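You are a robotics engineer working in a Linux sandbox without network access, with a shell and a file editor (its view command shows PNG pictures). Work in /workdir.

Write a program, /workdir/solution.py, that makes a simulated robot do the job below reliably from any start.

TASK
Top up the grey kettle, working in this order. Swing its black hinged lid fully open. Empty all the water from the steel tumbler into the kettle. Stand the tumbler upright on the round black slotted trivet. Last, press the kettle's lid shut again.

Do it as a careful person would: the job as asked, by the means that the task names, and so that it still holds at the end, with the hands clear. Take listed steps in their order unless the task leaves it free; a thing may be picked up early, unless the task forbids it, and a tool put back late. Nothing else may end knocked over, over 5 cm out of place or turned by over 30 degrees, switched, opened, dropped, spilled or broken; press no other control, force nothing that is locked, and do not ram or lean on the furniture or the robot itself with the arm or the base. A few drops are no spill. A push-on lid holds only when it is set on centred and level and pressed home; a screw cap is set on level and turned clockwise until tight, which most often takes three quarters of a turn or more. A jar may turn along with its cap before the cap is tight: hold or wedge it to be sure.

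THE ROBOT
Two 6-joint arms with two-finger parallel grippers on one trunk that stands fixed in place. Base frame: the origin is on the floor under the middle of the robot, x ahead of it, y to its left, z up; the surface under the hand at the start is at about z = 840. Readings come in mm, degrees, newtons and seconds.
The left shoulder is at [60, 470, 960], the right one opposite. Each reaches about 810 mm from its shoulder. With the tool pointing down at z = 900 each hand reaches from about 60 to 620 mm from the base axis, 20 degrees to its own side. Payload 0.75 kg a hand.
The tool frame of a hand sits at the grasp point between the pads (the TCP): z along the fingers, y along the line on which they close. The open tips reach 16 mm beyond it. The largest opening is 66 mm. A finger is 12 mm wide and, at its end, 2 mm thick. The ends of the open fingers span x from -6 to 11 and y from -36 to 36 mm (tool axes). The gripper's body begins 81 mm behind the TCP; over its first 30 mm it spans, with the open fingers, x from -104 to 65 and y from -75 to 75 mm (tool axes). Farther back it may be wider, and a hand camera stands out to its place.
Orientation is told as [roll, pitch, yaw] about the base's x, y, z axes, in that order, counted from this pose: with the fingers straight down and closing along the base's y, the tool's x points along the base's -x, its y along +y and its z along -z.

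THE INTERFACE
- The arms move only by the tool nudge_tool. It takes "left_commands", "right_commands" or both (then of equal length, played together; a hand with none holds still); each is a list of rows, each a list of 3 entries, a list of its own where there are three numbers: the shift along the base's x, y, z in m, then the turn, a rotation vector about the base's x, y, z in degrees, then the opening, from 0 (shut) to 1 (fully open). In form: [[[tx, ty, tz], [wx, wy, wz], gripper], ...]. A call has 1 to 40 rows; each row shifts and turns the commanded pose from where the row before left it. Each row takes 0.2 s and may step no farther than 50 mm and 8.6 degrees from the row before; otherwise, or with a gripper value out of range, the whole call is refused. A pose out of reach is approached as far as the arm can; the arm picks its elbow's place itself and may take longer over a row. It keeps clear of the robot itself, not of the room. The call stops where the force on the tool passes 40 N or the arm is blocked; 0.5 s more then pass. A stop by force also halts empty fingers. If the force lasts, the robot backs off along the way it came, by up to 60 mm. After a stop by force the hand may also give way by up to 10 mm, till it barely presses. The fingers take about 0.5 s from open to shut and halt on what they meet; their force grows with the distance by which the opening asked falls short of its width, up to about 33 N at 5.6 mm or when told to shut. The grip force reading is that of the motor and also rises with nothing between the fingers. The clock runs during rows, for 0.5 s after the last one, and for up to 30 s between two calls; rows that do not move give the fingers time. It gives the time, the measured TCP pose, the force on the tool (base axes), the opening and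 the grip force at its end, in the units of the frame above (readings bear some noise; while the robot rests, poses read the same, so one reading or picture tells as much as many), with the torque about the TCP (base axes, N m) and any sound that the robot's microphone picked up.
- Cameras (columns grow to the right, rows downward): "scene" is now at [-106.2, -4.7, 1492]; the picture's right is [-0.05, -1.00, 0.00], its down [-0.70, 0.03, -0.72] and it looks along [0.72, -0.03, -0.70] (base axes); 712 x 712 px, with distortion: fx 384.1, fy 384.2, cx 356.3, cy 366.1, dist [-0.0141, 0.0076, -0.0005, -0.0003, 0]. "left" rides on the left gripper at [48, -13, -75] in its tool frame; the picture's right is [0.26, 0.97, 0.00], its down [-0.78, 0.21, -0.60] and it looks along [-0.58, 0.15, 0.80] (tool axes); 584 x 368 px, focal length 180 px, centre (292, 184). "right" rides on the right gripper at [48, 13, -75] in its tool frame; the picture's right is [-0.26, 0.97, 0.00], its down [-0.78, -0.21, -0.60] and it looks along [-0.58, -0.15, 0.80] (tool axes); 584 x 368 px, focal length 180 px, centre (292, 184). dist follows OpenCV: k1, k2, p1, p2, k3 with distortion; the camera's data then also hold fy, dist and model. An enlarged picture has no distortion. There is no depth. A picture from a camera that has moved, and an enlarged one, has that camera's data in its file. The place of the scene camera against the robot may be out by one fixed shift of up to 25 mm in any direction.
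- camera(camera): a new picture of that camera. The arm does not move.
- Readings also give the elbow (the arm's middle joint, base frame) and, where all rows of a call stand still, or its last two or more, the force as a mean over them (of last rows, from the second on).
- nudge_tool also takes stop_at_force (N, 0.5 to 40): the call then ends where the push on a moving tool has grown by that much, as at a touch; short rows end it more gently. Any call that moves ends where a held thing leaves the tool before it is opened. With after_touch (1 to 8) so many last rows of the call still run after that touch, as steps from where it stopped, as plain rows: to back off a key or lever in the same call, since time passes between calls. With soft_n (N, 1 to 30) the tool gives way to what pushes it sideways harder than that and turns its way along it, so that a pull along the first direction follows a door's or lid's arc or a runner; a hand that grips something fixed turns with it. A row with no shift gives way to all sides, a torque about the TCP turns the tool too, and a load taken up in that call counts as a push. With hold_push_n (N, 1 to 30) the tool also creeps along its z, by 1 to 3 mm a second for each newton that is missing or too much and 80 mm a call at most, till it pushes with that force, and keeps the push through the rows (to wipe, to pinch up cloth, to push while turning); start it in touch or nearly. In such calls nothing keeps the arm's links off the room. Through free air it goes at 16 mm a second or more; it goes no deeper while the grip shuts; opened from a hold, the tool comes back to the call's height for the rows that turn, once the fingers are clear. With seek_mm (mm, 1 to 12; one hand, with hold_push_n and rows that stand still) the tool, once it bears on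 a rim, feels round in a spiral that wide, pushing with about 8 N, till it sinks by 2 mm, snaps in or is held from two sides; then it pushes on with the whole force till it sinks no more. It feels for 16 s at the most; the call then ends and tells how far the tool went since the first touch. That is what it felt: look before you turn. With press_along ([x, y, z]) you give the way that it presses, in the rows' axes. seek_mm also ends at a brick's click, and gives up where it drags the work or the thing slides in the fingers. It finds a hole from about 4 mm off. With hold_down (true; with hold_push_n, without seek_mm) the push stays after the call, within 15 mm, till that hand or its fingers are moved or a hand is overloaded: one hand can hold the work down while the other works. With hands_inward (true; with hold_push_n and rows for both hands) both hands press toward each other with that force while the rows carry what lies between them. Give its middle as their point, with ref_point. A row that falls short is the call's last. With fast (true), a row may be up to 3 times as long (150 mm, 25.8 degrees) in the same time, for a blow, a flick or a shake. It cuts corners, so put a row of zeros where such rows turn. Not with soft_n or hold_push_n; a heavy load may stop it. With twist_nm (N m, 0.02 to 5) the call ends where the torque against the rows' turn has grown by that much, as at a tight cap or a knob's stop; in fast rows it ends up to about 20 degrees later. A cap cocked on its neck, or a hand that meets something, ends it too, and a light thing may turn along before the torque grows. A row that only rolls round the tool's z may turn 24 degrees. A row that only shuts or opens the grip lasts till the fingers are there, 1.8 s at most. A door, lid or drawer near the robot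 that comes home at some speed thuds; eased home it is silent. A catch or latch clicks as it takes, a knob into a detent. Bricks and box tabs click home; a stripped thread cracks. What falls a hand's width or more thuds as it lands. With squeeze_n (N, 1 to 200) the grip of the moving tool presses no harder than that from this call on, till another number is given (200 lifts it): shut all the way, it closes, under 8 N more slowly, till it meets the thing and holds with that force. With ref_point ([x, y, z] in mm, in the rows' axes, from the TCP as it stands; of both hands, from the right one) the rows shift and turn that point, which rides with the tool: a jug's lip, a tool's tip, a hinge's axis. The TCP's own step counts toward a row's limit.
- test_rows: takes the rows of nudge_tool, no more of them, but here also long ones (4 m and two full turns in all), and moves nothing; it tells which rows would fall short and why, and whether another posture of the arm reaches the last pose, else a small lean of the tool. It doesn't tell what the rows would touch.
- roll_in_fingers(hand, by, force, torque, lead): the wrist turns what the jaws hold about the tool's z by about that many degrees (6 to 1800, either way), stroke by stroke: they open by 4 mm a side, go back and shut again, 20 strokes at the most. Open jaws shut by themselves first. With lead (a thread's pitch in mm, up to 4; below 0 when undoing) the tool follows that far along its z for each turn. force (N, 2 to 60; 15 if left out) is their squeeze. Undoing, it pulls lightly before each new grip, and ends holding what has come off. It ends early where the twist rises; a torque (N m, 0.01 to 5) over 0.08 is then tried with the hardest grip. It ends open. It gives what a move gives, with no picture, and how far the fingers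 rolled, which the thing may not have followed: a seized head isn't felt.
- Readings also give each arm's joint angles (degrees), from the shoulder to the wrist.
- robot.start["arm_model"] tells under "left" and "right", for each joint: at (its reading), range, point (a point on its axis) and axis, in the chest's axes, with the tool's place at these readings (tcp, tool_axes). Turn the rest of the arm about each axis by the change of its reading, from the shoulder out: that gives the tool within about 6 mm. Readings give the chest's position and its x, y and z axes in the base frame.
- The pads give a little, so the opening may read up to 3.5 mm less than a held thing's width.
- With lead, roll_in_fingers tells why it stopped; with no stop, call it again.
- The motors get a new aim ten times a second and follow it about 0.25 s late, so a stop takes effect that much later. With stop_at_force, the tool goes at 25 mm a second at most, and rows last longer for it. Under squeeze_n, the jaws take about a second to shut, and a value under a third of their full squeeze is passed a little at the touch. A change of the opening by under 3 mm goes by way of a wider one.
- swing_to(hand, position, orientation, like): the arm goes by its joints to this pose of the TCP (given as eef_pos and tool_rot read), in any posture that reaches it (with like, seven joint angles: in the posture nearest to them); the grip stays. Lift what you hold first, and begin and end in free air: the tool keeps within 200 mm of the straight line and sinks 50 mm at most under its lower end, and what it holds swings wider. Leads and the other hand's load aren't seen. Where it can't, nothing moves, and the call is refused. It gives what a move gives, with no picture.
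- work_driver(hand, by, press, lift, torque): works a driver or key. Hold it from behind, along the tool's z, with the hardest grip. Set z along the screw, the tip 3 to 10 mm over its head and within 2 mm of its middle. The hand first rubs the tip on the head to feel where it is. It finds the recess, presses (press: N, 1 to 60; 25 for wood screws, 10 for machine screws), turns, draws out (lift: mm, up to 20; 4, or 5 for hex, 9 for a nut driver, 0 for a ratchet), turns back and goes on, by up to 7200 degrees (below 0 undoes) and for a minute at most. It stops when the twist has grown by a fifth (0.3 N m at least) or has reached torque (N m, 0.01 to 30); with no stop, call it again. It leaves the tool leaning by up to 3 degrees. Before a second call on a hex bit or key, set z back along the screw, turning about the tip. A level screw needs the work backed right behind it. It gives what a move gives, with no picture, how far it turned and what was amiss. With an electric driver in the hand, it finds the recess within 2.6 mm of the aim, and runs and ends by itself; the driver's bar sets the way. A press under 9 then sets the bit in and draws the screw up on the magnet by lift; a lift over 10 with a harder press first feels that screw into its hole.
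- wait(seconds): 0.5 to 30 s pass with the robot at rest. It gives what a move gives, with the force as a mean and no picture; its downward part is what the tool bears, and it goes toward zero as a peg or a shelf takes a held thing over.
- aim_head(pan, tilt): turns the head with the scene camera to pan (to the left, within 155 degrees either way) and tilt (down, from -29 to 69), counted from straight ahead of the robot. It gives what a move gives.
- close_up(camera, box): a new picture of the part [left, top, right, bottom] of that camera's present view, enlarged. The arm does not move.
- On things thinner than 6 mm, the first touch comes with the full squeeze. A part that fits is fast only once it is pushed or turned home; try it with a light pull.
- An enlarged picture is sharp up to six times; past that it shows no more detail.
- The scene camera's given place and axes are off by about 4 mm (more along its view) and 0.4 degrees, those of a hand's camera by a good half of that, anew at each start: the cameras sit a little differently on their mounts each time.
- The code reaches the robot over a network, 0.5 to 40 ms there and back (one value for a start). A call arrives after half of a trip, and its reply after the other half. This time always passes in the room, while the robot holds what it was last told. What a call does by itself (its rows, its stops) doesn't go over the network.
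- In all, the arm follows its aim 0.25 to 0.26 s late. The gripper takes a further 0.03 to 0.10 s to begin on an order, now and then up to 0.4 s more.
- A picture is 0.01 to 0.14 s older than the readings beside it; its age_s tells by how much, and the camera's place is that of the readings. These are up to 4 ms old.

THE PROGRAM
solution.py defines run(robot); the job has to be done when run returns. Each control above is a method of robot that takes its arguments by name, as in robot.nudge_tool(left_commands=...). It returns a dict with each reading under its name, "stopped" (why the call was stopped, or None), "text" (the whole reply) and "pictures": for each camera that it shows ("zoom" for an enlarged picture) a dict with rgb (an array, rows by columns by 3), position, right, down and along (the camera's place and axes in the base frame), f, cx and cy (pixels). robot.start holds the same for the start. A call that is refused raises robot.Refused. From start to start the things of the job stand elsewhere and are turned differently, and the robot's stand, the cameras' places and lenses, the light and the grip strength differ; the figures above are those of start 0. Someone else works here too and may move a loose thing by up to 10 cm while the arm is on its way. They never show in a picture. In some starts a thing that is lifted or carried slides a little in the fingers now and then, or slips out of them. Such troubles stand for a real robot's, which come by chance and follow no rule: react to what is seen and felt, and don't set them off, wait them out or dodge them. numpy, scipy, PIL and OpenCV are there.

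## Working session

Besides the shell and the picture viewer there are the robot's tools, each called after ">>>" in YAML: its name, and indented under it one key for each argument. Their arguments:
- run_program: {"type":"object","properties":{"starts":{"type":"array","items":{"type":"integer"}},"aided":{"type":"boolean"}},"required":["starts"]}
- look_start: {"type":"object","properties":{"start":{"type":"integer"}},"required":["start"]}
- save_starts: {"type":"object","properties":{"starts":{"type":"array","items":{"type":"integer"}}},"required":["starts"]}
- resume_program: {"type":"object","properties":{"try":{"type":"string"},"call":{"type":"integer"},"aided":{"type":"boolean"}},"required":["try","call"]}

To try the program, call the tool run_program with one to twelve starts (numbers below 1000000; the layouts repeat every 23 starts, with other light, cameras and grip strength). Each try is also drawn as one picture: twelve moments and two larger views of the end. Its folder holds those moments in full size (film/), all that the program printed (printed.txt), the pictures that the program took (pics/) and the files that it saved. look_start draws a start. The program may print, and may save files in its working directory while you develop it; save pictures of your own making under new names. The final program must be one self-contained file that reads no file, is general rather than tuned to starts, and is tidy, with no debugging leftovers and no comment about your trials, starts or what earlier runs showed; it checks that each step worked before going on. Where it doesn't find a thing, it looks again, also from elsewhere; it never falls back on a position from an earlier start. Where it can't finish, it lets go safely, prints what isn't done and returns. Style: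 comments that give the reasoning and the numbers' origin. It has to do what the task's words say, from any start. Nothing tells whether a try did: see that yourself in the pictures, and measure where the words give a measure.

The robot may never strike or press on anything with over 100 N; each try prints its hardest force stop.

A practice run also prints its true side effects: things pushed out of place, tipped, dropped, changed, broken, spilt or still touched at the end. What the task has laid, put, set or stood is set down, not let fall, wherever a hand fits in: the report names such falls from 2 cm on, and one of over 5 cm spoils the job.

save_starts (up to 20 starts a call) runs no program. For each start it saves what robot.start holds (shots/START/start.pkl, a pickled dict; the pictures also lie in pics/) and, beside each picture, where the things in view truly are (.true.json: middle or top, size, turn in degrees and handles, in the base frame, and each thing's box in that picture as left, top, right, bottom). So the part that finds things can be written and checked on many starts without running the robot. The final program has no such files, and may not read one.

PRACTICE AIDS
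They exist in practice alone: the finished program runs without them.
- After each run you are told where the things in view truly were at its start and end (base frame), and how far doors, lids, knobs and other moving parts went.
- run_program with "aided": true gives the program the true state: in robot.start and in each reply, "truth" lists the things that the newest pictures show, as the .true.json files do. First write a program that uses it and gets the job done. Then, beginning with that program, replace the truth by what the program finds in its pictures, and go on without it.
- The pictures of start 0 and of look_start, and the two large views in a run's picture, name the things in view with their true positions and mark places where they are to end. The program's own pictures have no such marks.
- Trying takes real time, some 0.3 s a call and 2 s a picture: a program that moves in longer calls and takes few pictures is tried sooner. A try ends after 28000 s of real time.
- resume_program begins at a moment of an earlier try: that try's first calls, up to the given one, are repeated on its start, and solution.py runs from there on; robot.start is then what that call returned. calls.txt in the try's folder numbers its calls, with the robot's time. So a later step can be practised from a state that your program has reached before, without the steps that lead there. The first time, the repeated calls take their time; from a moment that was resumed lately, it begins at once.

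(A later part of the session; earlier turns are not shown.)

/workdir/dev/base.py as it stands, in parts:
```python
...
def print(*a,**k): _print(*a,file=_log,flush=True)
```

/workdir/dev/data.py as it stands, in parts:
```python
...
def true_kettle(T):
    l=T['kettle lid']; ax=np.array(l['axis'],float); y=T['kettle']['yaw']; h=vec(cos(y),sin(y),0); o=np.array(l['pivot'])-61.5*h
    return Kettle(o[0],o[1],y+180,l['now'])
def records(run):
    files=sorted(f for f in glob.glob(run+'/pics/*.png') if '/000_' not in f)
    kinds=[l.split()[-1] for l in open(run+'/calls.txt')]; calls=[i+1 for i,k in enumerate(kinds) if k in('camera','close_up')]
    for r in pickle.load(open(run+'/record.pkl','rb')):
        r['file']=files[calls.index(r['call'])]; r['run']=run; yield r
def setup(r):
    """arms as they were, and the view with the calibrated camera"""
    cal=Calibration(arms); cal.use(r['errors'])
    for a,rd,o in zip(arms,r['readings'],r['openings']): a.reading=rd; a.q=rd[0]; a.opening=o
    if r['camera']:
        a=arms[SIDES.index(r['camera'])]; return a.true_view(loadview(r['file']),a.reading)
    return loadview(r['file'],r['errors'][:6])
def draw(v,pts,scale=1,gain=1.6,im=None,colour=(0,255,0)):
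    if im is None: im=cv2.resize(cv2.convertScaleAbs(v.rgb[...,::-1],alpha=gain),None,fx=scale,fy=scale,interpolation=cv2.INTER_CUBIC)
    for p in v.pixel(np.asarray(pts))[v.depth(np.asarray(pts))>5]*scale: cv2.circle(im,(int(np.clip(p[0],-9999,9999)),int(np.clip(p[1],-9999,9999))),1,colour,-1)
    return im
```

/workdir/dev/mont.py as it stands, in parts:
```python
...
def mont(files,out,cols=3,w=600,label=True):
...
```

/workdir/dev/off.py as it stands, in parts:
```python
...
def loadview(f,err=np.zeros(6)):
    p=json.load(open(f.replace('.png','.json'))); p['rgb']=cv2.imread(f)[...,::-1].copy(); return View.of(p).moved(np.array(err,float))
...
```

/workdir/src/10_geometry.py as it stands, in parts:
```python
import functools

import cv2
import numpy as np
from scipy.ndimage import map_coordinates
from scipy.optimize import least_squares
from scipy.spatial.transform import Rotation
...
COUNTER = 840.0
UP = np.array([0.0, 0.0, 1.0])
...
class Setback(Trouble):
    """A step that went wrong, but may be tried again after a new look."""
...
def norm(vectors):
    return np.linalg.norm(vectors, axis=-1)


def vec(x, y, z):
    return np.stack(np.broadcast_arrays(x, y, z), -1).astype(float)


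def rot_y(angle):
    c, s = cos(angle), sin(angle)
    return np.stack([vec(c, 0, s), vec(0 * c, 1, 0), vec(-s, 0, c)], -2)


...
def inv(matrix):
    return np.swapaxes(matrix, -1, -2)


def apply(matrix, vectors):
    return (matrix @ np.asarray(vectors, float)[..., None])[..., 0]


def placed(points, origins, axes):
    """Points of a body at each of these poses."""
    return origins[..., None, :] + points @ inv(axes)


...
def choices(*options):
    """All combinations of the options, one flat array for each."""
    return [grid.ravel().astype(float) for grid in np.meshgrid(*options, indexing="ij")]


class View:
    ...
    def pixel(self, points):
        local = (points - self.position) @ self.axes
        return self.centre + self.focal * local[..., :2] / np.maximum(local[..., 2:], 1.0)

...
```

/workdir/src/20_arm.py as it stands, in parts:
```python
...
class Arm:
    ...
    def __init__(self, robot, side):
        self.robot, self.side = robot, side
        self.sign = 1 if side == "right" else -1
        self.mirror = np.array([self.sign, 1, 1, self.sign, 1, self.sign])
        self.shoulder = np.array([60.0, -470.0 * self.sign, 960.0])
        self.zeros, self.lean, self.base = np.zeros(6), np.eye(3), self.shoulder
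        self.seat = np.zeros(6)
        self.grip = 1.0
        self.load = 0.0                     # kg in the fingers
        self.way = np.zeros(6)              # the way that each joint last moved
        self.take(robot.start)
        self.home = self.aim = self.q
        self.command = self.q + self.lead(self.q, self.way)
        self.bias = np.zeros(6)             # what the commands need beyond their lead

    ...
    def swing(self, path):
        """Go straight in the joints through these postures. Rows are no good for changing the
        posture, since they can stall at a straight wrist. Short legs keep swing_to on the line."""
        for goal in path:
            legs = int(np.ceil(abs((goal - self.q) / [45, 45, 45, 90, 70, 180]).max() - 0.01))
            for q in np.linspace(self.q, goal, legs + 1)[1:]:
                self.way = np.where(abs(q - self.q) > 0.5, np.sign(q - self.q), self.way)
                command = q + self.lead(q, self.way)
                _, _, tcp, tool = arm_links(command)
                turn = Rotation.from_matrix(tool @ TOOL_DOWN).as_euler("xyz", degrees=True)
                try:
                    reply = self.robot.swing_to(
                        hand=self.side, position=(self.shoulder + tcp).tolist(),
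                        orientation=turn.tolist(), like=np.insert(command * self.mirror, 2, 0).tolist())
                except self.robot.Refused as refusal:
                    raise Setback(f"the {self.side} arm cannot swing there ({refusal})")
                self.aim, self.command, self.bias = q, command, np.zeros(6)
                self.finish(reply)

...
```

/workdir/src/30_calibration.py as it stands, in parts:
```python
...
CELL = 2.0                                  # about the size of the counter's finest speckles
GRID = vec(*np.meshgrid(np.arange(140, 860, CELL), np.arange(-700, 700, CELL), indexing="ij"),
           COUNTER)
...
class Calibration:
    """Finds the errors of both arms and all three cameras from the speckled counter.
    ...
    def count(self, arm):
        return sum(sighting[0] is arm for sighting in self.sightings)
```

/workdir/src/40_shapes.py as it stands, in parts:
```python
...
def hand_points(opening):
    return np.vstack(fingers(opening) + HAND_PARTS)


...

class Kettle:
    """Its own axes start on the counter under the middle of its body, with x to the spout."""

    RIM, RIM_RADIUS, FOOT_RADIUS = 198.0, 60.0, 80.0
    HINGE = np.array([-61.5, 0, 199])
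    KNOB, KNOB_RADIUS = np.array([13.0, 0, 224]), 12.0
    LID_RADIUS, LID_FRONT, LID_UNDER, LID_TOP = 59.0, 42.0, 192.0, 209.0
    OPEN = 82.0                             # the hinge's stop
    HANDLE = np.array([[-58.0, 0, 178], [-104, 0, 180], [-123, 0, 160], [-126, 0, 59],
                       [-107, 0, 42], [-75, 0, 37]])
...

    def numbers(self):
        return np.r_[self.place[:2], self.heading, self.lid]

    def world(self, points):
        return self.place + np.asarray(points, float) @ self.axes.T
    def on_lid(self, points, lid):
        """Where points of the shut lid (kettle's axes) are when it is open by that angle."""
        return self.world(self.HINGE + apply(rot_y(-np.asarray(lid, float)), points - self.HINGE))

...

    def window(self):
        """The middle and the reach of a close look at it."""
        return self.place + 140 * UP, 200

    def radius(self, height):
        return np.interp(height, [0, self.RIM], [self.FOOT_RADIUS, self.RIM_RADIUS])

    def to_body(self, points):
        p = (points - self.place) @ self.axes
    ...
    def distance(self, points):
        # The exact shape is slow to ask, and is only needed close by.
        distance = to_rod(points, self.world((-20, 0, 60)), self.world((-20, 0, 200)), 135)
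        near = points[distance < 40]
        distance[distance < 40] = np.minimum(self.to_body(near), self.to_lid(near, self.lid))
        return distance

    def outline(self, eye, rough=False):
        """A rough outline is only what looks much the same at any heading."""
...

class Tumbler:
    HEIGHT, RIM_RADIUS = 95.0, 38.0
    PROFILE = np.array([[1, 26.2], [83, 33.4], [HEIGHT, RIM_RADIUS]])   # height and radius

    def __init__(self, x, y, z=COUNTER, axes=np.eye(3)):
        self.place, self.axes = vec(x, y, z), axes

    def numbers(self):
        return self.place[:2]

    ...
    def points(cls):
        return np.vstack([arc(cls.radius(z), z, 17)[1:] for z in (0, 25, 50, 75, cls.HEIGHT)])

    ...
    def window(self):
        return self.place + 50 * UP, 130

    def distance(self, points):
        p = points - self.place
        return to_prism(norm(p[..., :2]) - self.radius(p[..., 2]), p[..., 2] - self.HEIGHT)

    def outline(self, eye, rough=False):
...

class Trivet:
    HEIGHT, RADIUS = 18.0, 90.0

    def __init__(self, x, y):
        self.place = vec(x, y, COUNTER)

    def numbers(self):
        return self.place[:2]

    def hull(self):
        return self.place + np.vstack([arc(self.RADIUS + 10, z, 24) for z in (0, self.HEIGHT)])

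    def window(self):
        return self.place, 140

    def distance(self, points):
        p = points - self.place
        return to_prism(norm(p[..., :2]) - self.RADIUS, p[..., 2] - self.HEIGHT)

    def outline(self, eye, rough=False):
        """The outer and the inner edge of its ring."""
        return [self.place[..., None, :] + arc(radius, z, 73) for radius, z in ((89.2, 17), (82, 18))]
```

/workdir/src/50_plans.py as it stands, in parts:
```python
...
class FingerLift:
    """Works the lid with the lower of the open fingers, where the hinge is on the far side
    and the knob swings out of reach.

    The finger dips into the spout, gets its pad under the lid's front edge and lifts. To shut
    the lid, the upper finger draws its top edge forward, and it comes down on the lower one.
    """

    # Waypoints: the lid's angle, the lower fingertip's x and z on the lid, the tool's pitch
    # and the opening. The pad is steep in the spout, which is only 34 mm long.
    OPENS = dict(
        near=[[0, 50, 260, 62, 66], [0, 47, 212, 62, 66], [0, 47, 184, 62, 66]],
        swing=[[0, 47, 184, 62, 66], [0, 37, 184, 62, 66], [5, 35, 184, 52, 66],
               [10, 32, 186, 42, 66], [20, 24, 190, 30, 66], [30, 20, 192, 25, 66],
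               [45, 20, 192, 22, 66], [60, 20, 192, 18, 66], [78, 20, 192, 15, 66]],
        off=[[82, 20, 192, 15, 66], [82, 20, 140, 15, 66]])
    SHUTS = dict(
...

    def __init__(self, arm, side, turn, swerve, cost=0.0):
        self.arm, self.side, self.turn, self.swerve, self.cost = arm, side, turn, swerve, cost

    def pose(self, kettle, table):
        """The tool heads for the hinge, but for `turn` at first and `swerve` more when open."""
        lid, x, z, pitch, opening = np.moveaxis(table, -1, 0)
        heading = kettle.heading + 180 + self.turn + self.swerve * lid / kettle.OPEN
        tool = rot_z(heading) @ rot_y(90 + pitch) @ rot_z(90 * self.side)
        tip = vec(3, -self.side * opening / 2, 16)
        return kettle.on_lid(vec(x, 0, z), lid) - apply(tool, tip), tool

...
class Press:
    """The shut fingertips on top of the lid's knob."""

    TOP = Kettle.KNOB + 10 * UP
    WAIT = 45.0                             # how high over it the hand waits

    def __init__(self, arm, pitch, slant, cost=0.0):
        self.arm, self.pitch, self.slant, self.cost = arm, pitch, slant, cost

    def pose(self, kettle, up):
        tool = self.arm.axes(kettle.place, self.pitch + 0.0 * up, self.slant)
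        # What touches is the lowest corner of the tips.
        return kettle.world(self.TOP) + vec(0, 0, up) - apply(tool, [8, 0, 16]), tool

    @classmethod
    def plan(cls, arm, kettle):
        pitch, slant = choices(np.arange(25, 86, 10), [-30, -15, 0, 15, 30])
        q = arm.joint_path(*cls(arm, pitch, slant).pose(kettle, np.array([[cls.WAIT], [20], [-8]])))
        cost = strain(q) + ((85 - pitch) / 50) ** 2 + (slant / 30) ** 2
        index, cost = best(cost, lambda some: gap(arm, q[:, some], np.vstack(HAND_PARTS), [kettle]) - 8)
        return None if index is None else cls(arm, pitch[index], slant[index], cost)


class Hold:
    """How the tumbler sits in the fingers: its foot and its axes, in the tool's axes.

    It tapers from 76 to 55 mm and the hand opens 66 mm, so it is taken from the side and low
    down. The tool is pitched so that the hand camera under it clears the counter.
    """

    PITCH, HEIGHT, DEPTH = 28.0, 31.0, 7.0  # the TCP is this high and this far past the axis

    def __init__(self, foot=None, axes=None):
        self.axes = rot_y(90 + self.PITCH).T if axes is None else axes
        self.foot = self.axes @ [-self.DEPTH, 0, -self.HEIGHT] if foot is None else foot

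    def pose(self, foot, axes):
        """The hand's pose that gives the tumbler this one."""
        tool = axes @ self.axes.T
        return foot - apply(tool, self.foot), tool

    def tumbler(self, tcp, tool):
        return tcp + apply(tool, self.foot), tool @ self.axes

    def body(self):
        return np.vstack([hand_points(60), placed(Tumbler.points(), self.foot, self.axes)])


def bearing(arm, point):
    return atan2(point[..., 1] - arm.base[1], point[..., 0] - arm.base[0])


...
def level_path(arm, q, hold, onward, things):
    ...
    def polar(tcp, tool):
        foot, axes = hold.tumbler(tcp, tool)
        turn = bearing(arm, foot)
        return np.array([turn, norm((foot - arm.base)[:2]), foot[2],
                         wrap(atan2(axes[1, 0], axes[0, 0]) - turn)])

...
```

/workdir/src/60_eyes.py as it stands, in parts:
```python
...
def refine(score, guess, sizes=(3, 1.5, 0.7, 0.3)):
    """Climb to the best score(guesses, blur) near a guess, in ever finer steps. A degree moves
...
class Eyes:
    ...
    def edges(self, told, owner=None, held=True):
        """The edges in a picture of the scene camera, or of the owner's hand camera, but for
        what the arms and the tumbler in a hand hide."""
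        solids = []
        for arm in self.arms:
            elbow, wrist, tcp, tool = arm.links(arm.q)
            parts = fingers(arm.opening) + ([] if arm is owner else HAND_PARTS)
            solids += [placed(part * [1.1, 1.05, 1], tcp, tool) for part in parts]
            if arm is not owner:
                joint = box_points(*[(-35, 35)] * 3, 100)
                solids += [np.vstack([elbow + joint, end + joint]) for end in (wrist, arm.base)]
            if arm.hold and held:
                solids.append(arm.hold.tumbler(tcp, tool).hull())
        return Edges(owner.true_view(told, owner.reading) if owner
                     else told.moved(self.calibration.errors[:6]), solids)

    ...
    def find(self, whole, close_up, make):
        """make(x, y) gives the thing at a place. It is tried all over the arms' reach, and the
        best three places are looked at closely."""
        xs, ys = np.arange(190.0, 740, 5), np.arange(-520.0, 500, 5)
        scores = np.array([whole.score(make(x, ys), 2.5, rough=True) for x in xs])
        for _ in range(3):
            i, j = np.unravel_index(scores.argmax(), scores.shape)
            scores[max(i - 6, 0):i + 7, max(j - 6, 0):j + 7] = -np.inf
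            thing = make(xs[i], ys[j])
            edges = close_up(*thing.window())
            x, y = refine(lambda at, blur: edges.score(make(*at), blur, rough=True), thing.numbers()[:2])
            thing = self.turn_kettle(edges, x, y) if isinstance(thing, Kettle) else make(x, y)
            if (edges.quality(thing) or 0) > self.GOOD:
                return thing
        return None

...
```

```bash
cd /workdir && cat dev/f3.py; cat dev/f1.py; cat dev/layouts.py; cat runs/021_start11/log.txt | cut -c1-260
```

```text
exec(open('/workdir/dev/f1.py').read().split("if __name__=='__main__':\n  ims")[0])
RUNS+=[f'runs/017_start{s}' for s in (0,1,2,3,5,6,7,10,13,14)]
items=[]
def light(v,X):
    E=Edges(v); b=E.blurred(round(.8*v.focal/v.depth(X),1)); E2=Edges(v); E2.blurred=lambda _:b; E2.field=None; return E,E2
for run in RUNS:
    R=[r for r in records(run) if r['errors'].any() and not r['camera']]
    for which in (0,-1):
        r=[r for r in R if r['tag']=='find tumbler'][which]; v=setup(r); c=r['T']['steel tumbler']['centre']; z=COUNTER if c[2]<897 else 858.; E,E2=light(v,np.array(c))
        items.append(['T',E2,np.array(c[:2]),fit_tumbler(E,c[:2],z),z,run])
    g=np.array(r['T']['trivet']['top'][:2]); items.append(['V',E2,g,fit_trivet(E,g+items[-1][3]-items[-1][2]),0,run])
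def out(k,E,p,z): return tumbler_outline(E.view.position,vec(*p,z),up(p[0])) if k=='T' else trivet_outline(E.view.position,*p)
def total(): return sum(E.match(out(k,E,p[:,None],z),.6)[0][0] for k,E,g,p,z,_ in items)
for it in range(5):
    for k in H:
        if k in('z0','z1','rz','tiz'): continue
        x0=H[k]; vals=x0+np.array([-1.2,-.4,0,.4,1.2]); sc=[]
        for x in vals: H[k]=x; sc.append(total())
        H[k]=round(float(vals[np.argmax(sc)]),1)
    for i in items:
        k,E,g,p,z,_=i; i[3]=refine(lambda q,b:E.match(out(k,E,q,z),b)[0],p,[.4,.4])
    print(round(total()/len(items),1),H,flush=True)
for a,b,c in zip(items[::3],items[1::3],items[2::3]): print(a[5][5:],a[2],a[3]-a[2],b[2],b[3]-b[2],c[3]-c[2])
exec(open('/workdir/dev/data.py').read())
RUNS=sorted(glob.glob('runs/021_start*'),key=lambda r:int(r.split('start')[1]))
def fit_kettle(E,g): return refine(lambda p,b:E.match(kettle_outline(E.view.position,*p),b)[0],np.array(g,float),[1,1,.8,.7])
def up(x): return np.broadcast_to(np.eye(3),(len(x),3,3))
def fit_tumbler(E,g,z): return refine(lambda p,b:E.match(tumbler_outline(E.view.position,vec(*p,z),up(p[0])),b)[0],np.array(g,float),[1,1])
def fit_trivet(E,g): return refine(lambda p,b:E.match(trivet_outline(E.view.position,*p),b)[0],np.array(g,float),[1,1])
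def show(v,curves,scale=1):
    P=np.vstack([c[0] for c in curves]); return draw(v,P[np.isfinite(P).all(1)],scale,1.3)
if __name__=='__main__':
  ims=[]
  for run in RUNS:
    R=[r for r in records(run) if r['errors'].any() and not r['camera']]; out=[]
    for opened in (0,1):
        r=[r for r in R if r['tag']=='find kettle' and (r['T']['kettle lid']['now']>70)==opened][0]; v=setup(r); E=Edges(v); K=true_kettle(r['T'])
        g=np.r_[K.place[:2],K.heading,K.lid]; t=time.time(); p=fit_kettle(E,g); C=kettle_outline(v.position,*p[:,None]); m=E.match(C,.6); out+=['K',p-g,round(float(m[0][0]/m[1][0]),2)]
        if run[-2:] in('t9','18','20'): ims.append(show(v,C))
    r=[r for r in R if r['tag']=='find tumbler'][0]; v=setup(r); E=Edges(v); g=np.array(r['T']['steel tumbler']['centre'][:2]); p=fit_tumbler(E,g,COUNTER); C=tumbler_outline(v.position,vec(*p,COUNTER)[None],up([0])); m=E.match(C,.6); out+=['T',p-g,round(float(m[0][0]/m[1][0]),2)]
    if run[-2:] in('t9','18','20'): ims.append(show(v,C))
    r=[r for r in R if r['tag']=='find tumbler'][-1]; v=setup(r); E=Edges(v); g=np.array(r['T']['trivet']['top'][:2]); p=fit_trivet(E,g); C=trivet_outline(v.position,*p[:,None]); m=E.match(C,.6); out+=['V',p-g,round(float(m[0][0]/m[1][0]),2)]
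    if run[-2:] in('t9','18','20'): ims.append(show(v,C))
    print(run[8:],*out)
  mont(ims,'dev/a.png',4,500)
import json,pickle,numpy as np
L={}
for s in range(23):
    t=json.load(open(f'/workdir/shots/{s}/pics/000_scene.true.json'))['things']
    d={}
    for o in t:
        if o['name']=='kettle lid': d['pivot']=o['pivot'];d['knob']=o['handles'][0];d['lid']=o['centre'];d['axis']=o['axis']
        if o['name']=='steel tumbler': d['cup']=o['centre']
        if o['name']=='kettle': d['kettle']=o['centre'];d['yaw']=o['yaw']
        if o['name']=='trivet' and 'top' in o: d['trivet']=o['top'];d['tyaw']=o['yaw']
    L[s]=d
if __name__=='__main__':
    for s,d in L.items():
        st=pickle.load(open(f'/workdir/shots/{s}/start.pkl','rb'))
        p=st['pictures']['scene']
        print(s,'lid',d['lid'][:2],'yaw',d['yaw'],'cup',d['cup'][:2],'triv',d['trivet'][:2],'cam',p['position'],p['f'],st['head pan, tilt'],st['left_eef_pos'],st['right_eef_pos'], np.round(np.linalg.norm(np.subtract(d['knob'],d['pivot'])[:2]),1))
> calibrate call 3 t 0.0
   sightings 22 [11, 11] misfit [0.06, 0.12, 0.14, 0.12, 0.14, 0.12, 0.16, 0.12, 0.11, 0.09, 0.1, 0.15, 0.14, 0.13, 0.2, 0.29, 0.08, 0.11, 0.12, 0.14, 0.15, 0.11] [-0.65, 0.8, -8.92, -0.03, -0.16, 0.94, 1.31, -0.34, 0.23, -1.72, 0.56, -0.69, -0.18, 0.38, 0.69,
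<  calibrate  lid -0.0 kettle [551.0, 215.0, 938.0] -15.0 0 cup [268.0, 110.0, 888.0] 0 trivet [460.0, -130.0, 858.0] real 145.9
> swing_by_edge FingerLift{'arm': 'left', 'side': 1.0, 'turn': 0.0, 'swerve': 0.0, 'cost': 4.0} False call 105 t 124.0
   ! off the path left q [-36.6   1.4  99.   27.2  38.2  56.8] meant [-36.8   0.8  98.5  27.7  36.7  55.7] tcp error [ -2.    4.8 -12. ] call 121
   ! off the path left q [-37.7  -1.6 106.   48.3  27.   36.8] meant [-38.1  -2.3 105.1  48.4  25.9  36.2] tcp error [  0.    6.4 -15.2] call 122
   ! off the path left q [-37.9  -1.9 106.6  59.2  24.4  26.8] meant [-38.2  -2.6 105.7  59.3  23.2  26.2] tcp error [  0.9   6.4 -14.2] call 123
   ! off the path left q [-37.6  -1.2 104.3  61.6  23.8  25.3] meant [-37.9  -2.  103.4  62.4  22.6  24. ] tcp error [  1.    6.1 -16.9] call 124
   ! off the path left q [-37.    0.3 102.3  69.9  22.1  17.9] meant [-37.4  -0.6 101.6  70.9  21.   16.5] tcp error [  2.4   5.7 -16.8] call 125
   ! off the path left q [-36.2   3.4  98.2  74.9  21.3  13.7] meant [-36.3   2.5  97.6  76.4  19.6  12. ] tcp error [  2.6   5.5 -16.4] call 126
   ! off the path left q [-35.9   4.3  96.9  73.5  21.1  15.3] meant [-36.    3.5  96.2  74.8  19.5  13.7] tcp error [  2.4   6.  -16.9] call 127
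   ! off the path left q [-35.7   4.9  95.9  72.4  21.1  16.6] meant [-35.8   4.2  95.1  73.8  19.4  14.8] tcp error [  1.7   5.6 -16.7] call 128
   ! off the path left q [-38.7  -4.4 108.3  82.8  22.9   4.8] meant [-39.1  -5.1 107.8  83.5  21.8   3.7] tcp error [  3.1   6.  -12.1] call 129
<  swing_by_edge  lid 81.8 kettle [550.0, 214.0, 938.0] -16.0 0 cup [268.0, 110.0, 888.0] 0 trivet [460.0, -130.0, 858.0] real 34.5
> empty_tumbler call 135 t 167.5
> fetch   call 135 t 167.5
> pick_up Stand{'arm': 'left', 'place': [268.0, 110.0, 840.0], 'heading': -96.3, 'cost': 0.6} call 135 t 167.5
   in hand: off [-0.1 -2.6 -0.1] tilt 0.2 1 open 53.1 q [-42.    8.5 131.2 -93.8  46.5 133.8]
<  pick_up  lid 81.8 kettle [550.0, 214.0, 938.0] -16.0 0 cup [264.0, 111.0, 944.0] 1 trivet [460.0, -130.0, 858.0] real 23.2
<  fetch Pour{'arm': 'left', 'heading': -58.6, 'way': 31.4, 'drift': 0.0, 'aim': [6.0, 0.0, 0.0], 'heights': [118.0, 110.7, 92.6, 84.6, 80.7, 75.3, 67.1, 58.8, 58.9, 59.9, 74.3, 88.7], 'cost': 1.4} lid 81.8 kettle [550.0, 214.0, 938.0] -16.0 0 cup [264.0, 111.
   in hand: off [-0.3 -4.8  0.6] tilt 0.4 0 open 53.1 q [-22.9  -8.7 115.  -62.9  35.3  80.6]
   in hand: off [ 0.2 -2.9 -2.5] tilt 44.8 45 open 53.1 q [-19.4   4.1 103.4 -75.8  57.   51.5]
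   in hand: off [-0.1  1.8 -3.2] tilt 107.7 108 open 53.0 q [ -14.4    9.7   97.4 -102.    75.5    5.7]
<  empty_tumbler  lid 81.8 kettle [550.0, 214.0, 938.0] -16.0 0 cup [428.0, 217.0, 1104.0] 1 trivet [460.0, -130.0, 858.0] real 280.3
> fetch   call 168 t 217.7
<  fetch Stand{'arm': 'left', 'place': [460.0, -130.0, 858.0], 'heading': -56.5, 'cost': 0.3} lid 81.8 kettle [550.0, 214.0, 938.0] -16.0 0 cup [428.0, 217.0, 1104.0] 1 trivet [460.0, -130.0, 858.0] real 0.0
> put_down Stand{'arm': 'left', 'place': [460.0, -130.0, 858.0], 'heading': -56.5, 'cost': 0.3} call 168 t 217.7
   in hand: off [-2.9 -7.5  0.6] tilt 0.3 1 open 53.0 q [-57.9  48.6  57.4   2.7  11.7  -0.1]
> lower   call 173 t 225.8
<  lower True lid 81.8 kettle [550.0, 214.0, 938.0] -16.0 0 cup [452.0, -133.0, 907.0] 1 trivet [460.0, -130.0, 858.0] real 10.7
<  put_down  lid 81.8 kettle [550.0, 214.0, 938.0] -16.0 0 cup [452.0, -134.0, 906.0] 0 trivet [460.0, -130.0, 858.0] real 41.4
> shut_lid call 188 t 246.0
> swing_by_edge FingerLift{'arm': 'left', 'side': -1.0, 'turn': 0.0, 'swerve': 0.0, 'cost': 4.0} True call 188 t 246.0
   ! 206 nudge_tool None click [-15.4, 9.4, -11.9] [-0.1, 0.9, 0.9]
<  swing_by_edge  lid -0.0 kettle [550.0, 214.0, 938.0] -16.0 0 cup [452.0, -134.0, 906.0] 0 trivet [460.0, -130.0, 858.0] real 34.8
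> lower   call 214 t 283.1
<  lower True lid -0.0 kettle [550.0, 214.0, 938.0] -16.0 0 cup [452.0, -134.0, 906.0] 0 trivet [460.0, -130.0, 858.0] real 19.7
<  shut_lid  lid -0.0 kettle [550.0, 214.0, 938.0] -16.0 0 cup [452.0, -134.0, 906.0] 0 trivet [460.0, -130.0, 858.0] real 76.3
```

```bash
cd /workdir && python3 - <<'EOF'
import re
def sub(f,a,b,n=1):
    s=open(f).read(); assert s.count(a)>=1,(f,a); 
    if n==1: assert s.count(a)==1,(f,a,s.count(a))
    open(f,'w').write(s.replace(a,b))
# geometry
sub('src/10_geometry.py','import functools\n','import copy\nimport functools\n')
sub('src/10_geometry.py','from scipy.ndimage import map_coordinates\n','')
# arm
sub('src/20_arm.py','''        self.load = 0.0                     # kg in the fingers
''','''        self.hold, self.load = None, 0.0    # how the tumbler sits in the fingers, and its kg
''')
sub('src/20_arm.py','''                except self.robot.Refused as refusal:
                    raise Setback(f"the {self.side} arm cannot swing there ({refusal})")
''','''                except self.robot.Refused:
                    # swing_to wants more room than there is right beside a thing.
                    self.follow([q], (20, 6))
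                    continue
''')
# shapes
sub('src/40_shapes.py','''class Kettle:
''','''class Thing:
    def shifted(self, x, y, z=0.0):
        other = copy.copy(self)
        other.place = self.place + vec(x, y, z)
        return other


class Kettle(Thing):
''')
sub('src/40_shapes.py','''    def numbers(self):
        return np.r_[self.place[:2], self.heading, self.lid]

''','')
sub('src/40_shapes.py','''    def numbers(self):
        return self.place[:2]

''','',2)
sub('src/40_shapes.py','class Tumbler:','class Tumbler(Thing):')
sub('src/40_shapes.py','class Trivet:','class Trivet(Thing):')
sub('src/40_shapes.py','''    def window(self):
        return self.place, 140
''','''    def window(self):
        return self.place, 140

    def level(self, x, y):
        """The height of what a tumbler stands on at this place."""
        over = norm(vec(x, y, COUNTER) - self.place * [1, 1, 0] - COUNTER * UP) < self.RADIUS
        return COUNTER + self.HEIGHT * over
''')
sub('src/40_shapes.py','''        over = norm(vec(x, y, COUNTER) - self.place * [1, 1, 0] - COUNTER * UP) < self.RADIUS
        return COUNTER + self.HEIGHT * over
''','''        return COUNTER + self.HEIGHT * (np.hypot(x - self.place[0], y - self.place[1]) < self.RADIUS)
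''')
# plans
s=open('src/50_plans.py').read()
a=s.index('    PITCH, HEIGHT, DEPTH = 28.0'); b=s.index('def bearing(')
s=s[:a]+'''    def __init__(self, depth=7.0, height=31.0, pitch=28.0):
        """The TCP is so far past the tumbler's axis and so high above its foot."""
        self.numbers = np.array([depth, height, pitch])
        self.axes = inv(rot_y(90 + pitch))
        self.foot = apply(self.axes, vec(-depth, 0, -height))

    def pose(self, foot, axes):
        """The hand's pose that gives the tumbler this one."""
        tool = axes @ self.axes.T
        return foot - apply(tool, self.foot), tool

    def tumbler(self, tcp, tool):
        return Tumbler(*(tcp + apply(tool, self.foot)).T, tool @ self.axes)

    def body(self):
        return np.vstack([hand_points(60), placed(Tumbler.points(), self.foot, self.axes)])


'''+s[b:]
s=s.replace('''        foot, axes = hold.tumbler(tcp, tool)
        turn = bearing(arm, foot)
''','''        tumbler = hold.tumbler(tcp, tool)
        foot, axes, turn = tumbler.place, tumbler.axes, bearing(arm, tumbler.place)
''')
a=s.index("    # Waypoints: the lid's angle, the lower fingertip"); b=s.index('    def __init__(self, arm, side, turn, swerve')
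s=s[:a]+'''    # Waypoints: the lid's angle, the lower fingertip's x on the lid and its height over the
    # lid's underside, the tool's pitch and the opening. The pad is steep in the spout, which
    # is only 34 mm long.
    OPENS = dict(
        near=[[0, 50, 70, 62, 66], [0, 47, 22, 62, 66], [0, 47, -6, 62, 66]],
        swing=[[0, 47, -6, 62, 66], [0, 37, -6, 62, 66], [5, 35, -6, 52, 66],
               [10, 32, -4, 42, 66], [20, 24, 0, 30, 66], [30, 20, 2, 25, 66],
               [45, 20, 2, 22, 66], [60, 20, 2, 18, 66], [78, 20, 2, 15, 66]],
        off=[[82, 20, 2, 15, 66], [82, 20, -50, 15, 66]])
    SHUTS = dict(
        near=[[82, 80, -30, 50, 42], [82, 40, -10, 50, 42], [82, 10, -8, 50, 42]],
        swing=[[82, 10, -8, 50, 42], [76, 3, -8, 50, 42], [68, 3, -8, 50, 42],
               [60, 10, -4, 45, 42], [45, 18, 0, 35, 42], [35, 20, 2, 28, 66],
               [20, 26, 0, 32, 66], [12, 33, -3, 42, 66], [6, 37, -4, 52, 66]],
        off=[[6, 37, -4, 52, 66], [3, 50, 2, 58, 66], [0, 56, 70, 62, 66]])

'''+s[b:]
s=s.replace("kettle.on_lid(vec(x, 0, z), lid)","kettle.on_lid(vec(x, 0, kettle.LID_UNDER + z), lid)")
s=s.replace("TOP = Kettle.KNOB + 10 * UP","TOP = Kettle.KNOB + 7 * UP")
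open('src/50_plans.py','w').write(s)
# eyes
sub('src/60_eyes.py','thing.numbers()[:2]','thing.place[:2]')
sub('src/60_eyes.py','''            if arm.hold and held:
''','''            if arm.hold and held:
''')
open('src/60_eyes.py','a').write('''
    def follow(self, thing, arm=None):
        """A thing as it is seen now, or None if it is not where it was.

        The arm may hide it from the scene camera. The arm's own camera shares the hand's
        errors, those in height too, so it has the last word where it sees the thing well.
        """
        views = [(self.edges(self.enlarged("scene", self.scene, *thing.window())), 2, self.GOOD)]
        if arm:
            views.append((self.edges(self.picture(arm), arm), 3, self.GOOD + 0.1))
        verdicts = []
        for edges, ways, good in views:
            # The small cost of a shift holds the thing in place where its outline tells little.
            seen = thing.shifted(*refine(lambda shift, blur: edges.score(thing.shifted(*shift), blur)
                                         - 0.1 * norm(shift.T) ** 2, np.zeros(ways)))
            quality = edges.quality(seen)
            if quality is not None:
                verdicts.append(quality > good)
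                thing = seen if verdicts[-1] else thing
        return thing if any(verdicts) or not verdicts else None

    def in_hand(self, arm):
        """How the tumbler sits in the fingers now, or None if it is not seen there. It can
        slide between the pads and swivel about the line on which they close."""
        edges, pose, last = self.edges(self.picture(arm), arm, held=False), arm.pose(), arm.hold.numbers

        def score(guesses, blur):
            return (edges.score(Hold(*guesses).tumbler(*pose), blur)
                    - 0.3 * norm(guesses.T - last))

        guesses = last[:, None] + choices(np.arange(-15, 16, 3), *[np.arange(-24, 25, 3)] * 2)
        hold = Hold(*refine(score, guesses[:, score(guesses, 2).argmax()], (1.5, 0.7, 0.3)))
        return hold if (edges.quality(hold.tumbler(*pose)) or 0) > self.GOOD else None

    def bare_places(self, things):
        """Places between the arms where a tumbler can stand."""
        room = cv2.distanceTransform(self.calibration.bare.astype(np.uint8), cv2.DIST_L2, 3) * CELL
        places = GRID[::20, ::20][room[::20, ::20] > 45]
        places = places[(abs(places[:, 0] - 360) < 90) & (abs(places[:, 1]) < 190)]
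        return places[np.min([thing.distance(places + 30 * UP) for thing in things], 0) > 75]
''')
EOF
cat > dev/g1.py <<'EOF'
# replay the recorded pictures through the new Eyes
exec(open('/workdir/dev/data.py').read())
RUNS=sorted(glob.glob('runs/021_start*')+glob.glob('runs/017_start*')+glob.glob('runs/016_start*'),key=lambda r:int(r.split('start')[1]))
class E(Eyes):
    def __init__(s): s.arms=arms; s.calibration=Calibration(arms); s.scene=None
    def use(s,r):
        setup(r); s.calibration.errors=r['errors']
        for a in arms: a.hold=None
    def enlarged(s,*a): return loadview(s.zoomfile)
    def picture(s,arm): return loadview(s.handfile)
eyes=E()
def cupz(r): return COUNTER if r['T']['steel tumbler']['centre'][2]<897 else 858.
def show(v,thing,scale=1):
    P=np.vstack(thing.outline(v.position)); return draw(v,P[np.isfinite(P).all(1)],scale,1.3)
def peaks(whole,make,n=3):
    xs, ys = np.arange(190.0, 740, 5), np.arange(-520.0, 500, 5)
    sc = np.array([whole.score(make(x, ys), 2.5, rough=True) for x in xs]); out=[]
    for _ in range(n):
        i,j=np.unravel_index(sc.argmax(),sc.shape); out.append((xs[i],ys[j],sc[i,j])); sc[max(i-6,0):i+7,max(j-6,0):j+7]=-np.inf
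    return np.array(out)
if __name__=='__main__':
  for run in RUNS:
    R=[r for r in records(run) if r['tag']=='survey']
    for r in [R[0],R[2],R[-1]] if len(R)>3 else R[:2]:
        eyes.use(r); t=time.time(); whole=eyes.edges(loadview(r['file'])); K=true_kettle(r['T']); V=Trivet(*r['T']['trivet']['top'][:2]); c=r['T']['steel tumbler']['centre']
        out=[]
        for make,true in ((Kettle,K.place),(Trivet,V.place),(lambda x,y:Tumbler(x,y,V.level(x,y)),c)):
            P=peaks(whole,make); d=norm(P[:,:2]-true[:2]); out.append('%s%5.0f %5.1f/%5.1f'%(' ' if d[0]<25 else '*',d[0],P[0,2],P[1,2]))
        print(run[5:].ljust(12),'cal' if r['errors'].any() else '   ','lid %3.0f'%K.lid,*out,sep=' |',flush=True)
  print(time.time()-t)
EOF
python3 dev/g1.py
```

```text
017_start0   |    |lid  -0 |     7  95.0/ 42.9 |     5  79.6/ 69.3 |     5  45.9/ 34.8
017_start0   |cal |lid  82 |     4  99.5/ 45.6 |     0  81.0/ 66.9 |     6  43.0/ 33.6
017_start0   |cal |lid  -0 |     5  97.6/ 39.1 |*  332  66.0/ 65.4 |*  360  34.0/ 26.9
016_start0   |    |lid  -0 |     7  95.0/ 42.9 |     5  79.6/ 69.3 |     5  45.9/ 34.8
016_start0   |cal |lid  82 |     5  97.4/ 45.0 |     0  80.6/ 68.2 |     6  44.2/ 34.4
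016_start0   |cal |lid  82 |     5  97.2/ 44.4 |*  328  68.5/ 67.6 |*  358  33.9/ 26.6
017_start1   |    |lid  -0 |     3  98.8/ 41.0 |*  531  87.2/ 67.6 |    10  38.6/ 20.6
017_start1   |cal |lid  82 |     2 111.0/ 44.4 |*  526  88.9/ 71.1 |     4  33.9/ 21.4
017_start1   |cal |lid  -0 |     2 111.6/ 43.0 |*  526  88.7/ 66.8 |     6  30.7/ 19.8
017_start2   |    |lid  -0 |    18  92.7/ 39.3 |*  759  64.1/ 61.5 |    22  35.8/ 17.3
017_start2   |cal |lid  82 |     4 100.6/ 35.6 |     1  67.4/ 66.1 |     3  38.5/ 25.7
017_start2   |cal |lid  -0 |     3  96.2/ 36.3 |*  743  63.9/ 59.6 |     4  41.6/ 17.8
017_start3   |    |lid  -0 |    19  90.1/ 35.4 |    10  72.8/ 44.3 |    16  37.3/ 30.9
017_start3   |cal |lid  82 |     4 101.7/ 36.4 |     5  76.2/ 46.0 |     6  33.4/ 30.8
017_start3   |cal |lid  -0 |     4 102.0/ 34.2 |     5  62.4/ 46.0 |*  440  31.9/ 28.2
021_start4   |    |lid  -0 |     4  95.7/ 45.8 |*  588  88.3/ 74.1 |     6  37.7/ 34.5
021_start4   |cal |lid  82 |     4 101.2/ 48.1 |*  587  87.8/ 72.4 |     3  36.9/ 32.5
021_start4   |cal |lid  82 |     4 101.3/ 40.6 |*  587  87.6/ 67.3 |     5  33.7/ 32.8
017_start5   |    |lid  -0 |    15  99.1/ 39.6 |    17  77.2/ 61.1 |     9  32.7/ 21.0
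017_start5   |cal |lid  82 |     4 105.0/ 39.9 |     1  82.7/ 63.1 |     2  35.9/ 21.2
017_start5   |cal |lid  -0 |     6 106.7/ 42.6 |     1  68.5/ 63.0 |     5  28.2/ 19.3
017_start6   |    |lid  -0 |     9  95.8/ 38.3 |     7  79.6/ 70.4 |*  326  35.5/ 33.1
017_start6   |cal |lid  82 |     3  96.3/ 39.2 |     1  78.9/ 69.4 |*  336  34.9/ 32.5
017_start6   |cal |lid  -0 |     4  92.3/ 34.4 |*  516  68.6/ 59.5 |*  349  33.6/ 26.6
017_start7   |    |lid  -0 |    22  93.8/ 40.8 |    13  73.1/ 59.1 |*  369  33.3/ 33.2
017_start7   |cal |lid  82 |     8 100.0/ 42.2 |     5  72.8/ 59.1 |     4  35.4/ 33.5
017_start7   |cal |lid  -0 |    10 100.1/ 39.7 |     5  61.4/ 59.0 |     9  34.4/ 33.3
016_start8   |    |lid  -0 |    20  88.3/ 41.9 |    10  69.8/ 54.2 |    13  32.4/ 23.3
016_start8   |cal |lid  82 |     3  93.7/ 44.2 |*  726  86.7/ 73.5 |     2  34.5/ 21.8
016_start8   |cal |lid  -0 |     3 102.4/ 42.1 |*  726  86.4/ 64.3 |     2  33.2/ 24.6
021_start9   |    |lid  -0 |     8  94.1/ 40.5 |     5  79.4/ 50.0 |     5  35.6/ 35.4
021_start9   |cal |lid  -0 |    13  97.3/ 44.6 |    13  80.5/ 64.3 |    11  37.1/ 35.7
021_start9   |cal |lid  82 |    12 107.4/ 40.7 |*  483  71.6/ 70.1 |*  473  34.2/ 28.3
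017_start9   |    |lid  -0 |     8  94.1/ 40.5 |     5  79.4/ 50.0 |     5  35.6/ 35.4
017_start9   |cal |lid  -0 |    12  97.0/ 44.6 |     9  80.4/ 57.8 |    11  37.0/ 35.1
017_start9   |cal |lid  -0 |    11 103.9/ 44.5 |     9  80.3/ 47.3 |    11  36.8/ 34.3
017_start10  |    |lid  -0 |    16  93.0/ 39.7 |    13  65.2/ 53.4 |    15  37.9/ 19.6
017_start10  |cal |lid  82 |     5 113.0/ 44.7 |     6  69.6/ 52.3 |     5  34.4/ 19.4
017_start10  |cal |lid  -0 |     4 112.6/ 43.2 |     5  71.5/ 52.3 |     3  25.3/ 19.8
021_start11  |    |lid  -0 |    15 108.9/ 48.2 |     7  81.2/ 57.6 |     9  33.9/ 20.7
021_start11  |cal |lid  82 |     3 107.7/ 51.5 |     7  83.2/ 60.7 |     2  34.2/ 20.8
021_start11  |cal |lid  -0 |    10 109.5/ 44.1 |     7  65.8/ 51.6 |     9  26.1/ 20.6
017_start11  |    |lid  -0 |    15 108.9/ 48.2 |     7  81.2/ 57.6 |     9  33.9/ 20.7
017_start11  |cal |lid  75 |     7 112.5/ 50.5 |     7  82.7/ 62.5 |     5  34.5/ 20.4
017_start11  |cal |lid  -0 |     8 111.0/ 44.2 |     7  66.8/ 51.0 |     6  23.8/ 20.4
021_start12  |    |lid  -0 |    13  95.2/ 44.6 |     5  75.5/ 55.8 |     7  40.8/ 34.2
021_start12  |cal |lid  82 |     3 100.7/ 40.0 |     6  74.2/ 52.4 |     4  40.8/ 33.0
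021_start12  |cal |lid  82 |     3  99.8/ 39.4 |     3  59.1/ 52.7 |*  385  33.2/ 29.9
017_start13  |    |lid  -0 |    15 102.5/ 42.3 |     6  79.9/ 57.5 |    10  38.5/ 21.0
017_start13  |cal |lid  82 |     5 105.3/ 41.9 |     3  79.7/ 57.7 |     6  35.2/ 21.0
017_start13  |cal |lid  -0 |     7 108.5/ 46.5 |     8  63.4/ 57.6 |     2  28.0/ 23.1
017_start14  |    |lid  -0 |     7  97.7/ 35.8 |     7  68.6/ 54.5 |     4  39.3/ 26.6
017_start14  |cal |lid  82 |     4  95.1/ 35.7 |     3  70.7/ 52.8 |     3  35.0/ 26.5
017_start14  |cal |lid  -0 |     3 100.2/ 33.3 |     3  54.8/ 52.6 |     2  33.1/ 27.4
021_start15  |    |lid  -0 |    14  87.6/ 39.8 |    11  72.7/ 69.2 |    14  38.4/ 32.9
021_start15  |cal |lid  82 |     6 102.3/ 36.0 |     9  73.0/ 67.2 |     2  40.2/ 32.3
021_start15  |cal |lid  -0 |     6  98.8/ 35.9 |*  724  67.5/ 62.3 |*  484  33.0/ 27.2
021_start16  |    |lid  -0 |     6 100.9/ 41.5 |*  759  89.6/ 68.2 |     9  35.3/ 32.4
021_start16  |cal |lid  82 |     3 101.8/ 41.7 |*  763  87.0/ 71.0 |     2  35.8/ 31.1
021_start16  |cal |lid  -0 |     3 100.7/ 40.6 |*  763  86.7/ 66.0 |     4  37.2/ 31.8
021_start17  |    |lid  -0 |    19  86.9/ 45.9 |     7  79.9/ 71.0 |     9  39.8/ 17.7
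021_start17  |cal |lid  82 |     2 104.6/ 47.2 |     5  77.7/ 71.1 |     3  38.7/ 27.4
021_start17  |cal |lid  -0 |     3  93.1/ 42.4 |*  653  70.2/ 65.9 |     5  24.7/ 18.5
021_start18  |    |lid  -0 |     3 103.0/ 37.5 |     0  77.9/ 51.3 |     4  32.9/ 23.1
021_start18  |cal |lid  82 |     9  88.1/ 38.3 |     5  75.5/ 52.4 |     9  33.5/ 23.8
021_start18  |cal |lid  82 |     9  88.3/ 38.3 |     5  59.6/ 52.5 |*  230  23.6/ 22.2
021_start19  |    |lid  -0 |     7  89.2/ 40.4 |*  719  86.6/ 70.8 |     7  42.1/ 34.1
021_start19  |cal |lid  82 |     7  88.3/ 43.5 |*  720  84.2/ 72.6 |     6  39.6/ 33.5
021_start19  |cal |lid  82 |     7  88.0/ 43.4 |*  720  84.3/ 70.4 |*  346  33.9/ 32.0
021_start20  |    |lid  -0 |    17  77.9/ 37.7 |    17  71.8/ 57.0 |    16  37.3/ 24.5
021_start20  |cal |lid  82 |     3  99.9/ 40.5 |     2  81.6/ 66.3 |     2  37.7/ 24.5
021_start20  |cal |lid  -0 |     3  89.7/ 39.0 |     5  69.3/ 57.1 |     0  31.9/ 26.5
021_start21  |    |lid  -0 |     5  97.6/ 52.1 |*  644  86.2/ 85.0 |     5  37.2/ 21.1
021_start21  |cal |lid  82 |     1 104.1/ 53.4 |*  642  86.3/ 84.2 |     6  36.1/ 20.4
021_start21  |cal |lid  -0 |     5 100.4/ 47.6 |*  642  86.3/ 72.2 |     3  28.8/ 20.6
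021_start22  |    |lid  -0 |     6 106.4/ 41.0 |     9  77.5/ 64.0 |     6  34.3/ 20.0
021_start22  |cal |lid  82 |     5 104.9/ 44.4 |     6  79.7/ 62.8 |     2  32.8/ 19.6
021_start22  |cal |lid  82 |     5 104.6/ 39.8 |     6  69.9/ 62.9 |     4  28.5/ 19.8
0.9512181282043457
```

```bash
cd /workdir && cat > dev/g2.py <<'EOF'
exec(open('/workdir/dev/g1.py').read().split("if __name__=='__main__'")[0])
ims=[]
for run in ['runs/017_start6','runs/021_start21','runs/021_start18','runs/021_start9','runs/021_start16','runs/017_start0']:
    r=[r for r in records(run) if r['tag']=='survey'][-1]; eyes.use(r); whole=eyes.edges(loadview(r['file'])); V=Trivet(*r['T']['trivet']['top'][:2]); im=None
    for make,col in ((Trivet,(0,255,0)),(lambda x,y:Tumbler(x,y,V.level(x,y)),(0,0,255))):
        for x,y,s in peaks(whole,make):
            P=np.vstack(make(x,y).outline(whole.view.position))[::2]; im=draw(whole.view,P,1,1.3,im,col); p=whole.view.pixel(P[0]); cv2.putText(im,'%.0f'%s,(int(p[0]),int(p[1])),0,.6,col,2)
    ims.append(im)
mont(ims,'dev/a.png',3,660)
EOF
python3 dev/g2.py
```

```text
(no output)
```

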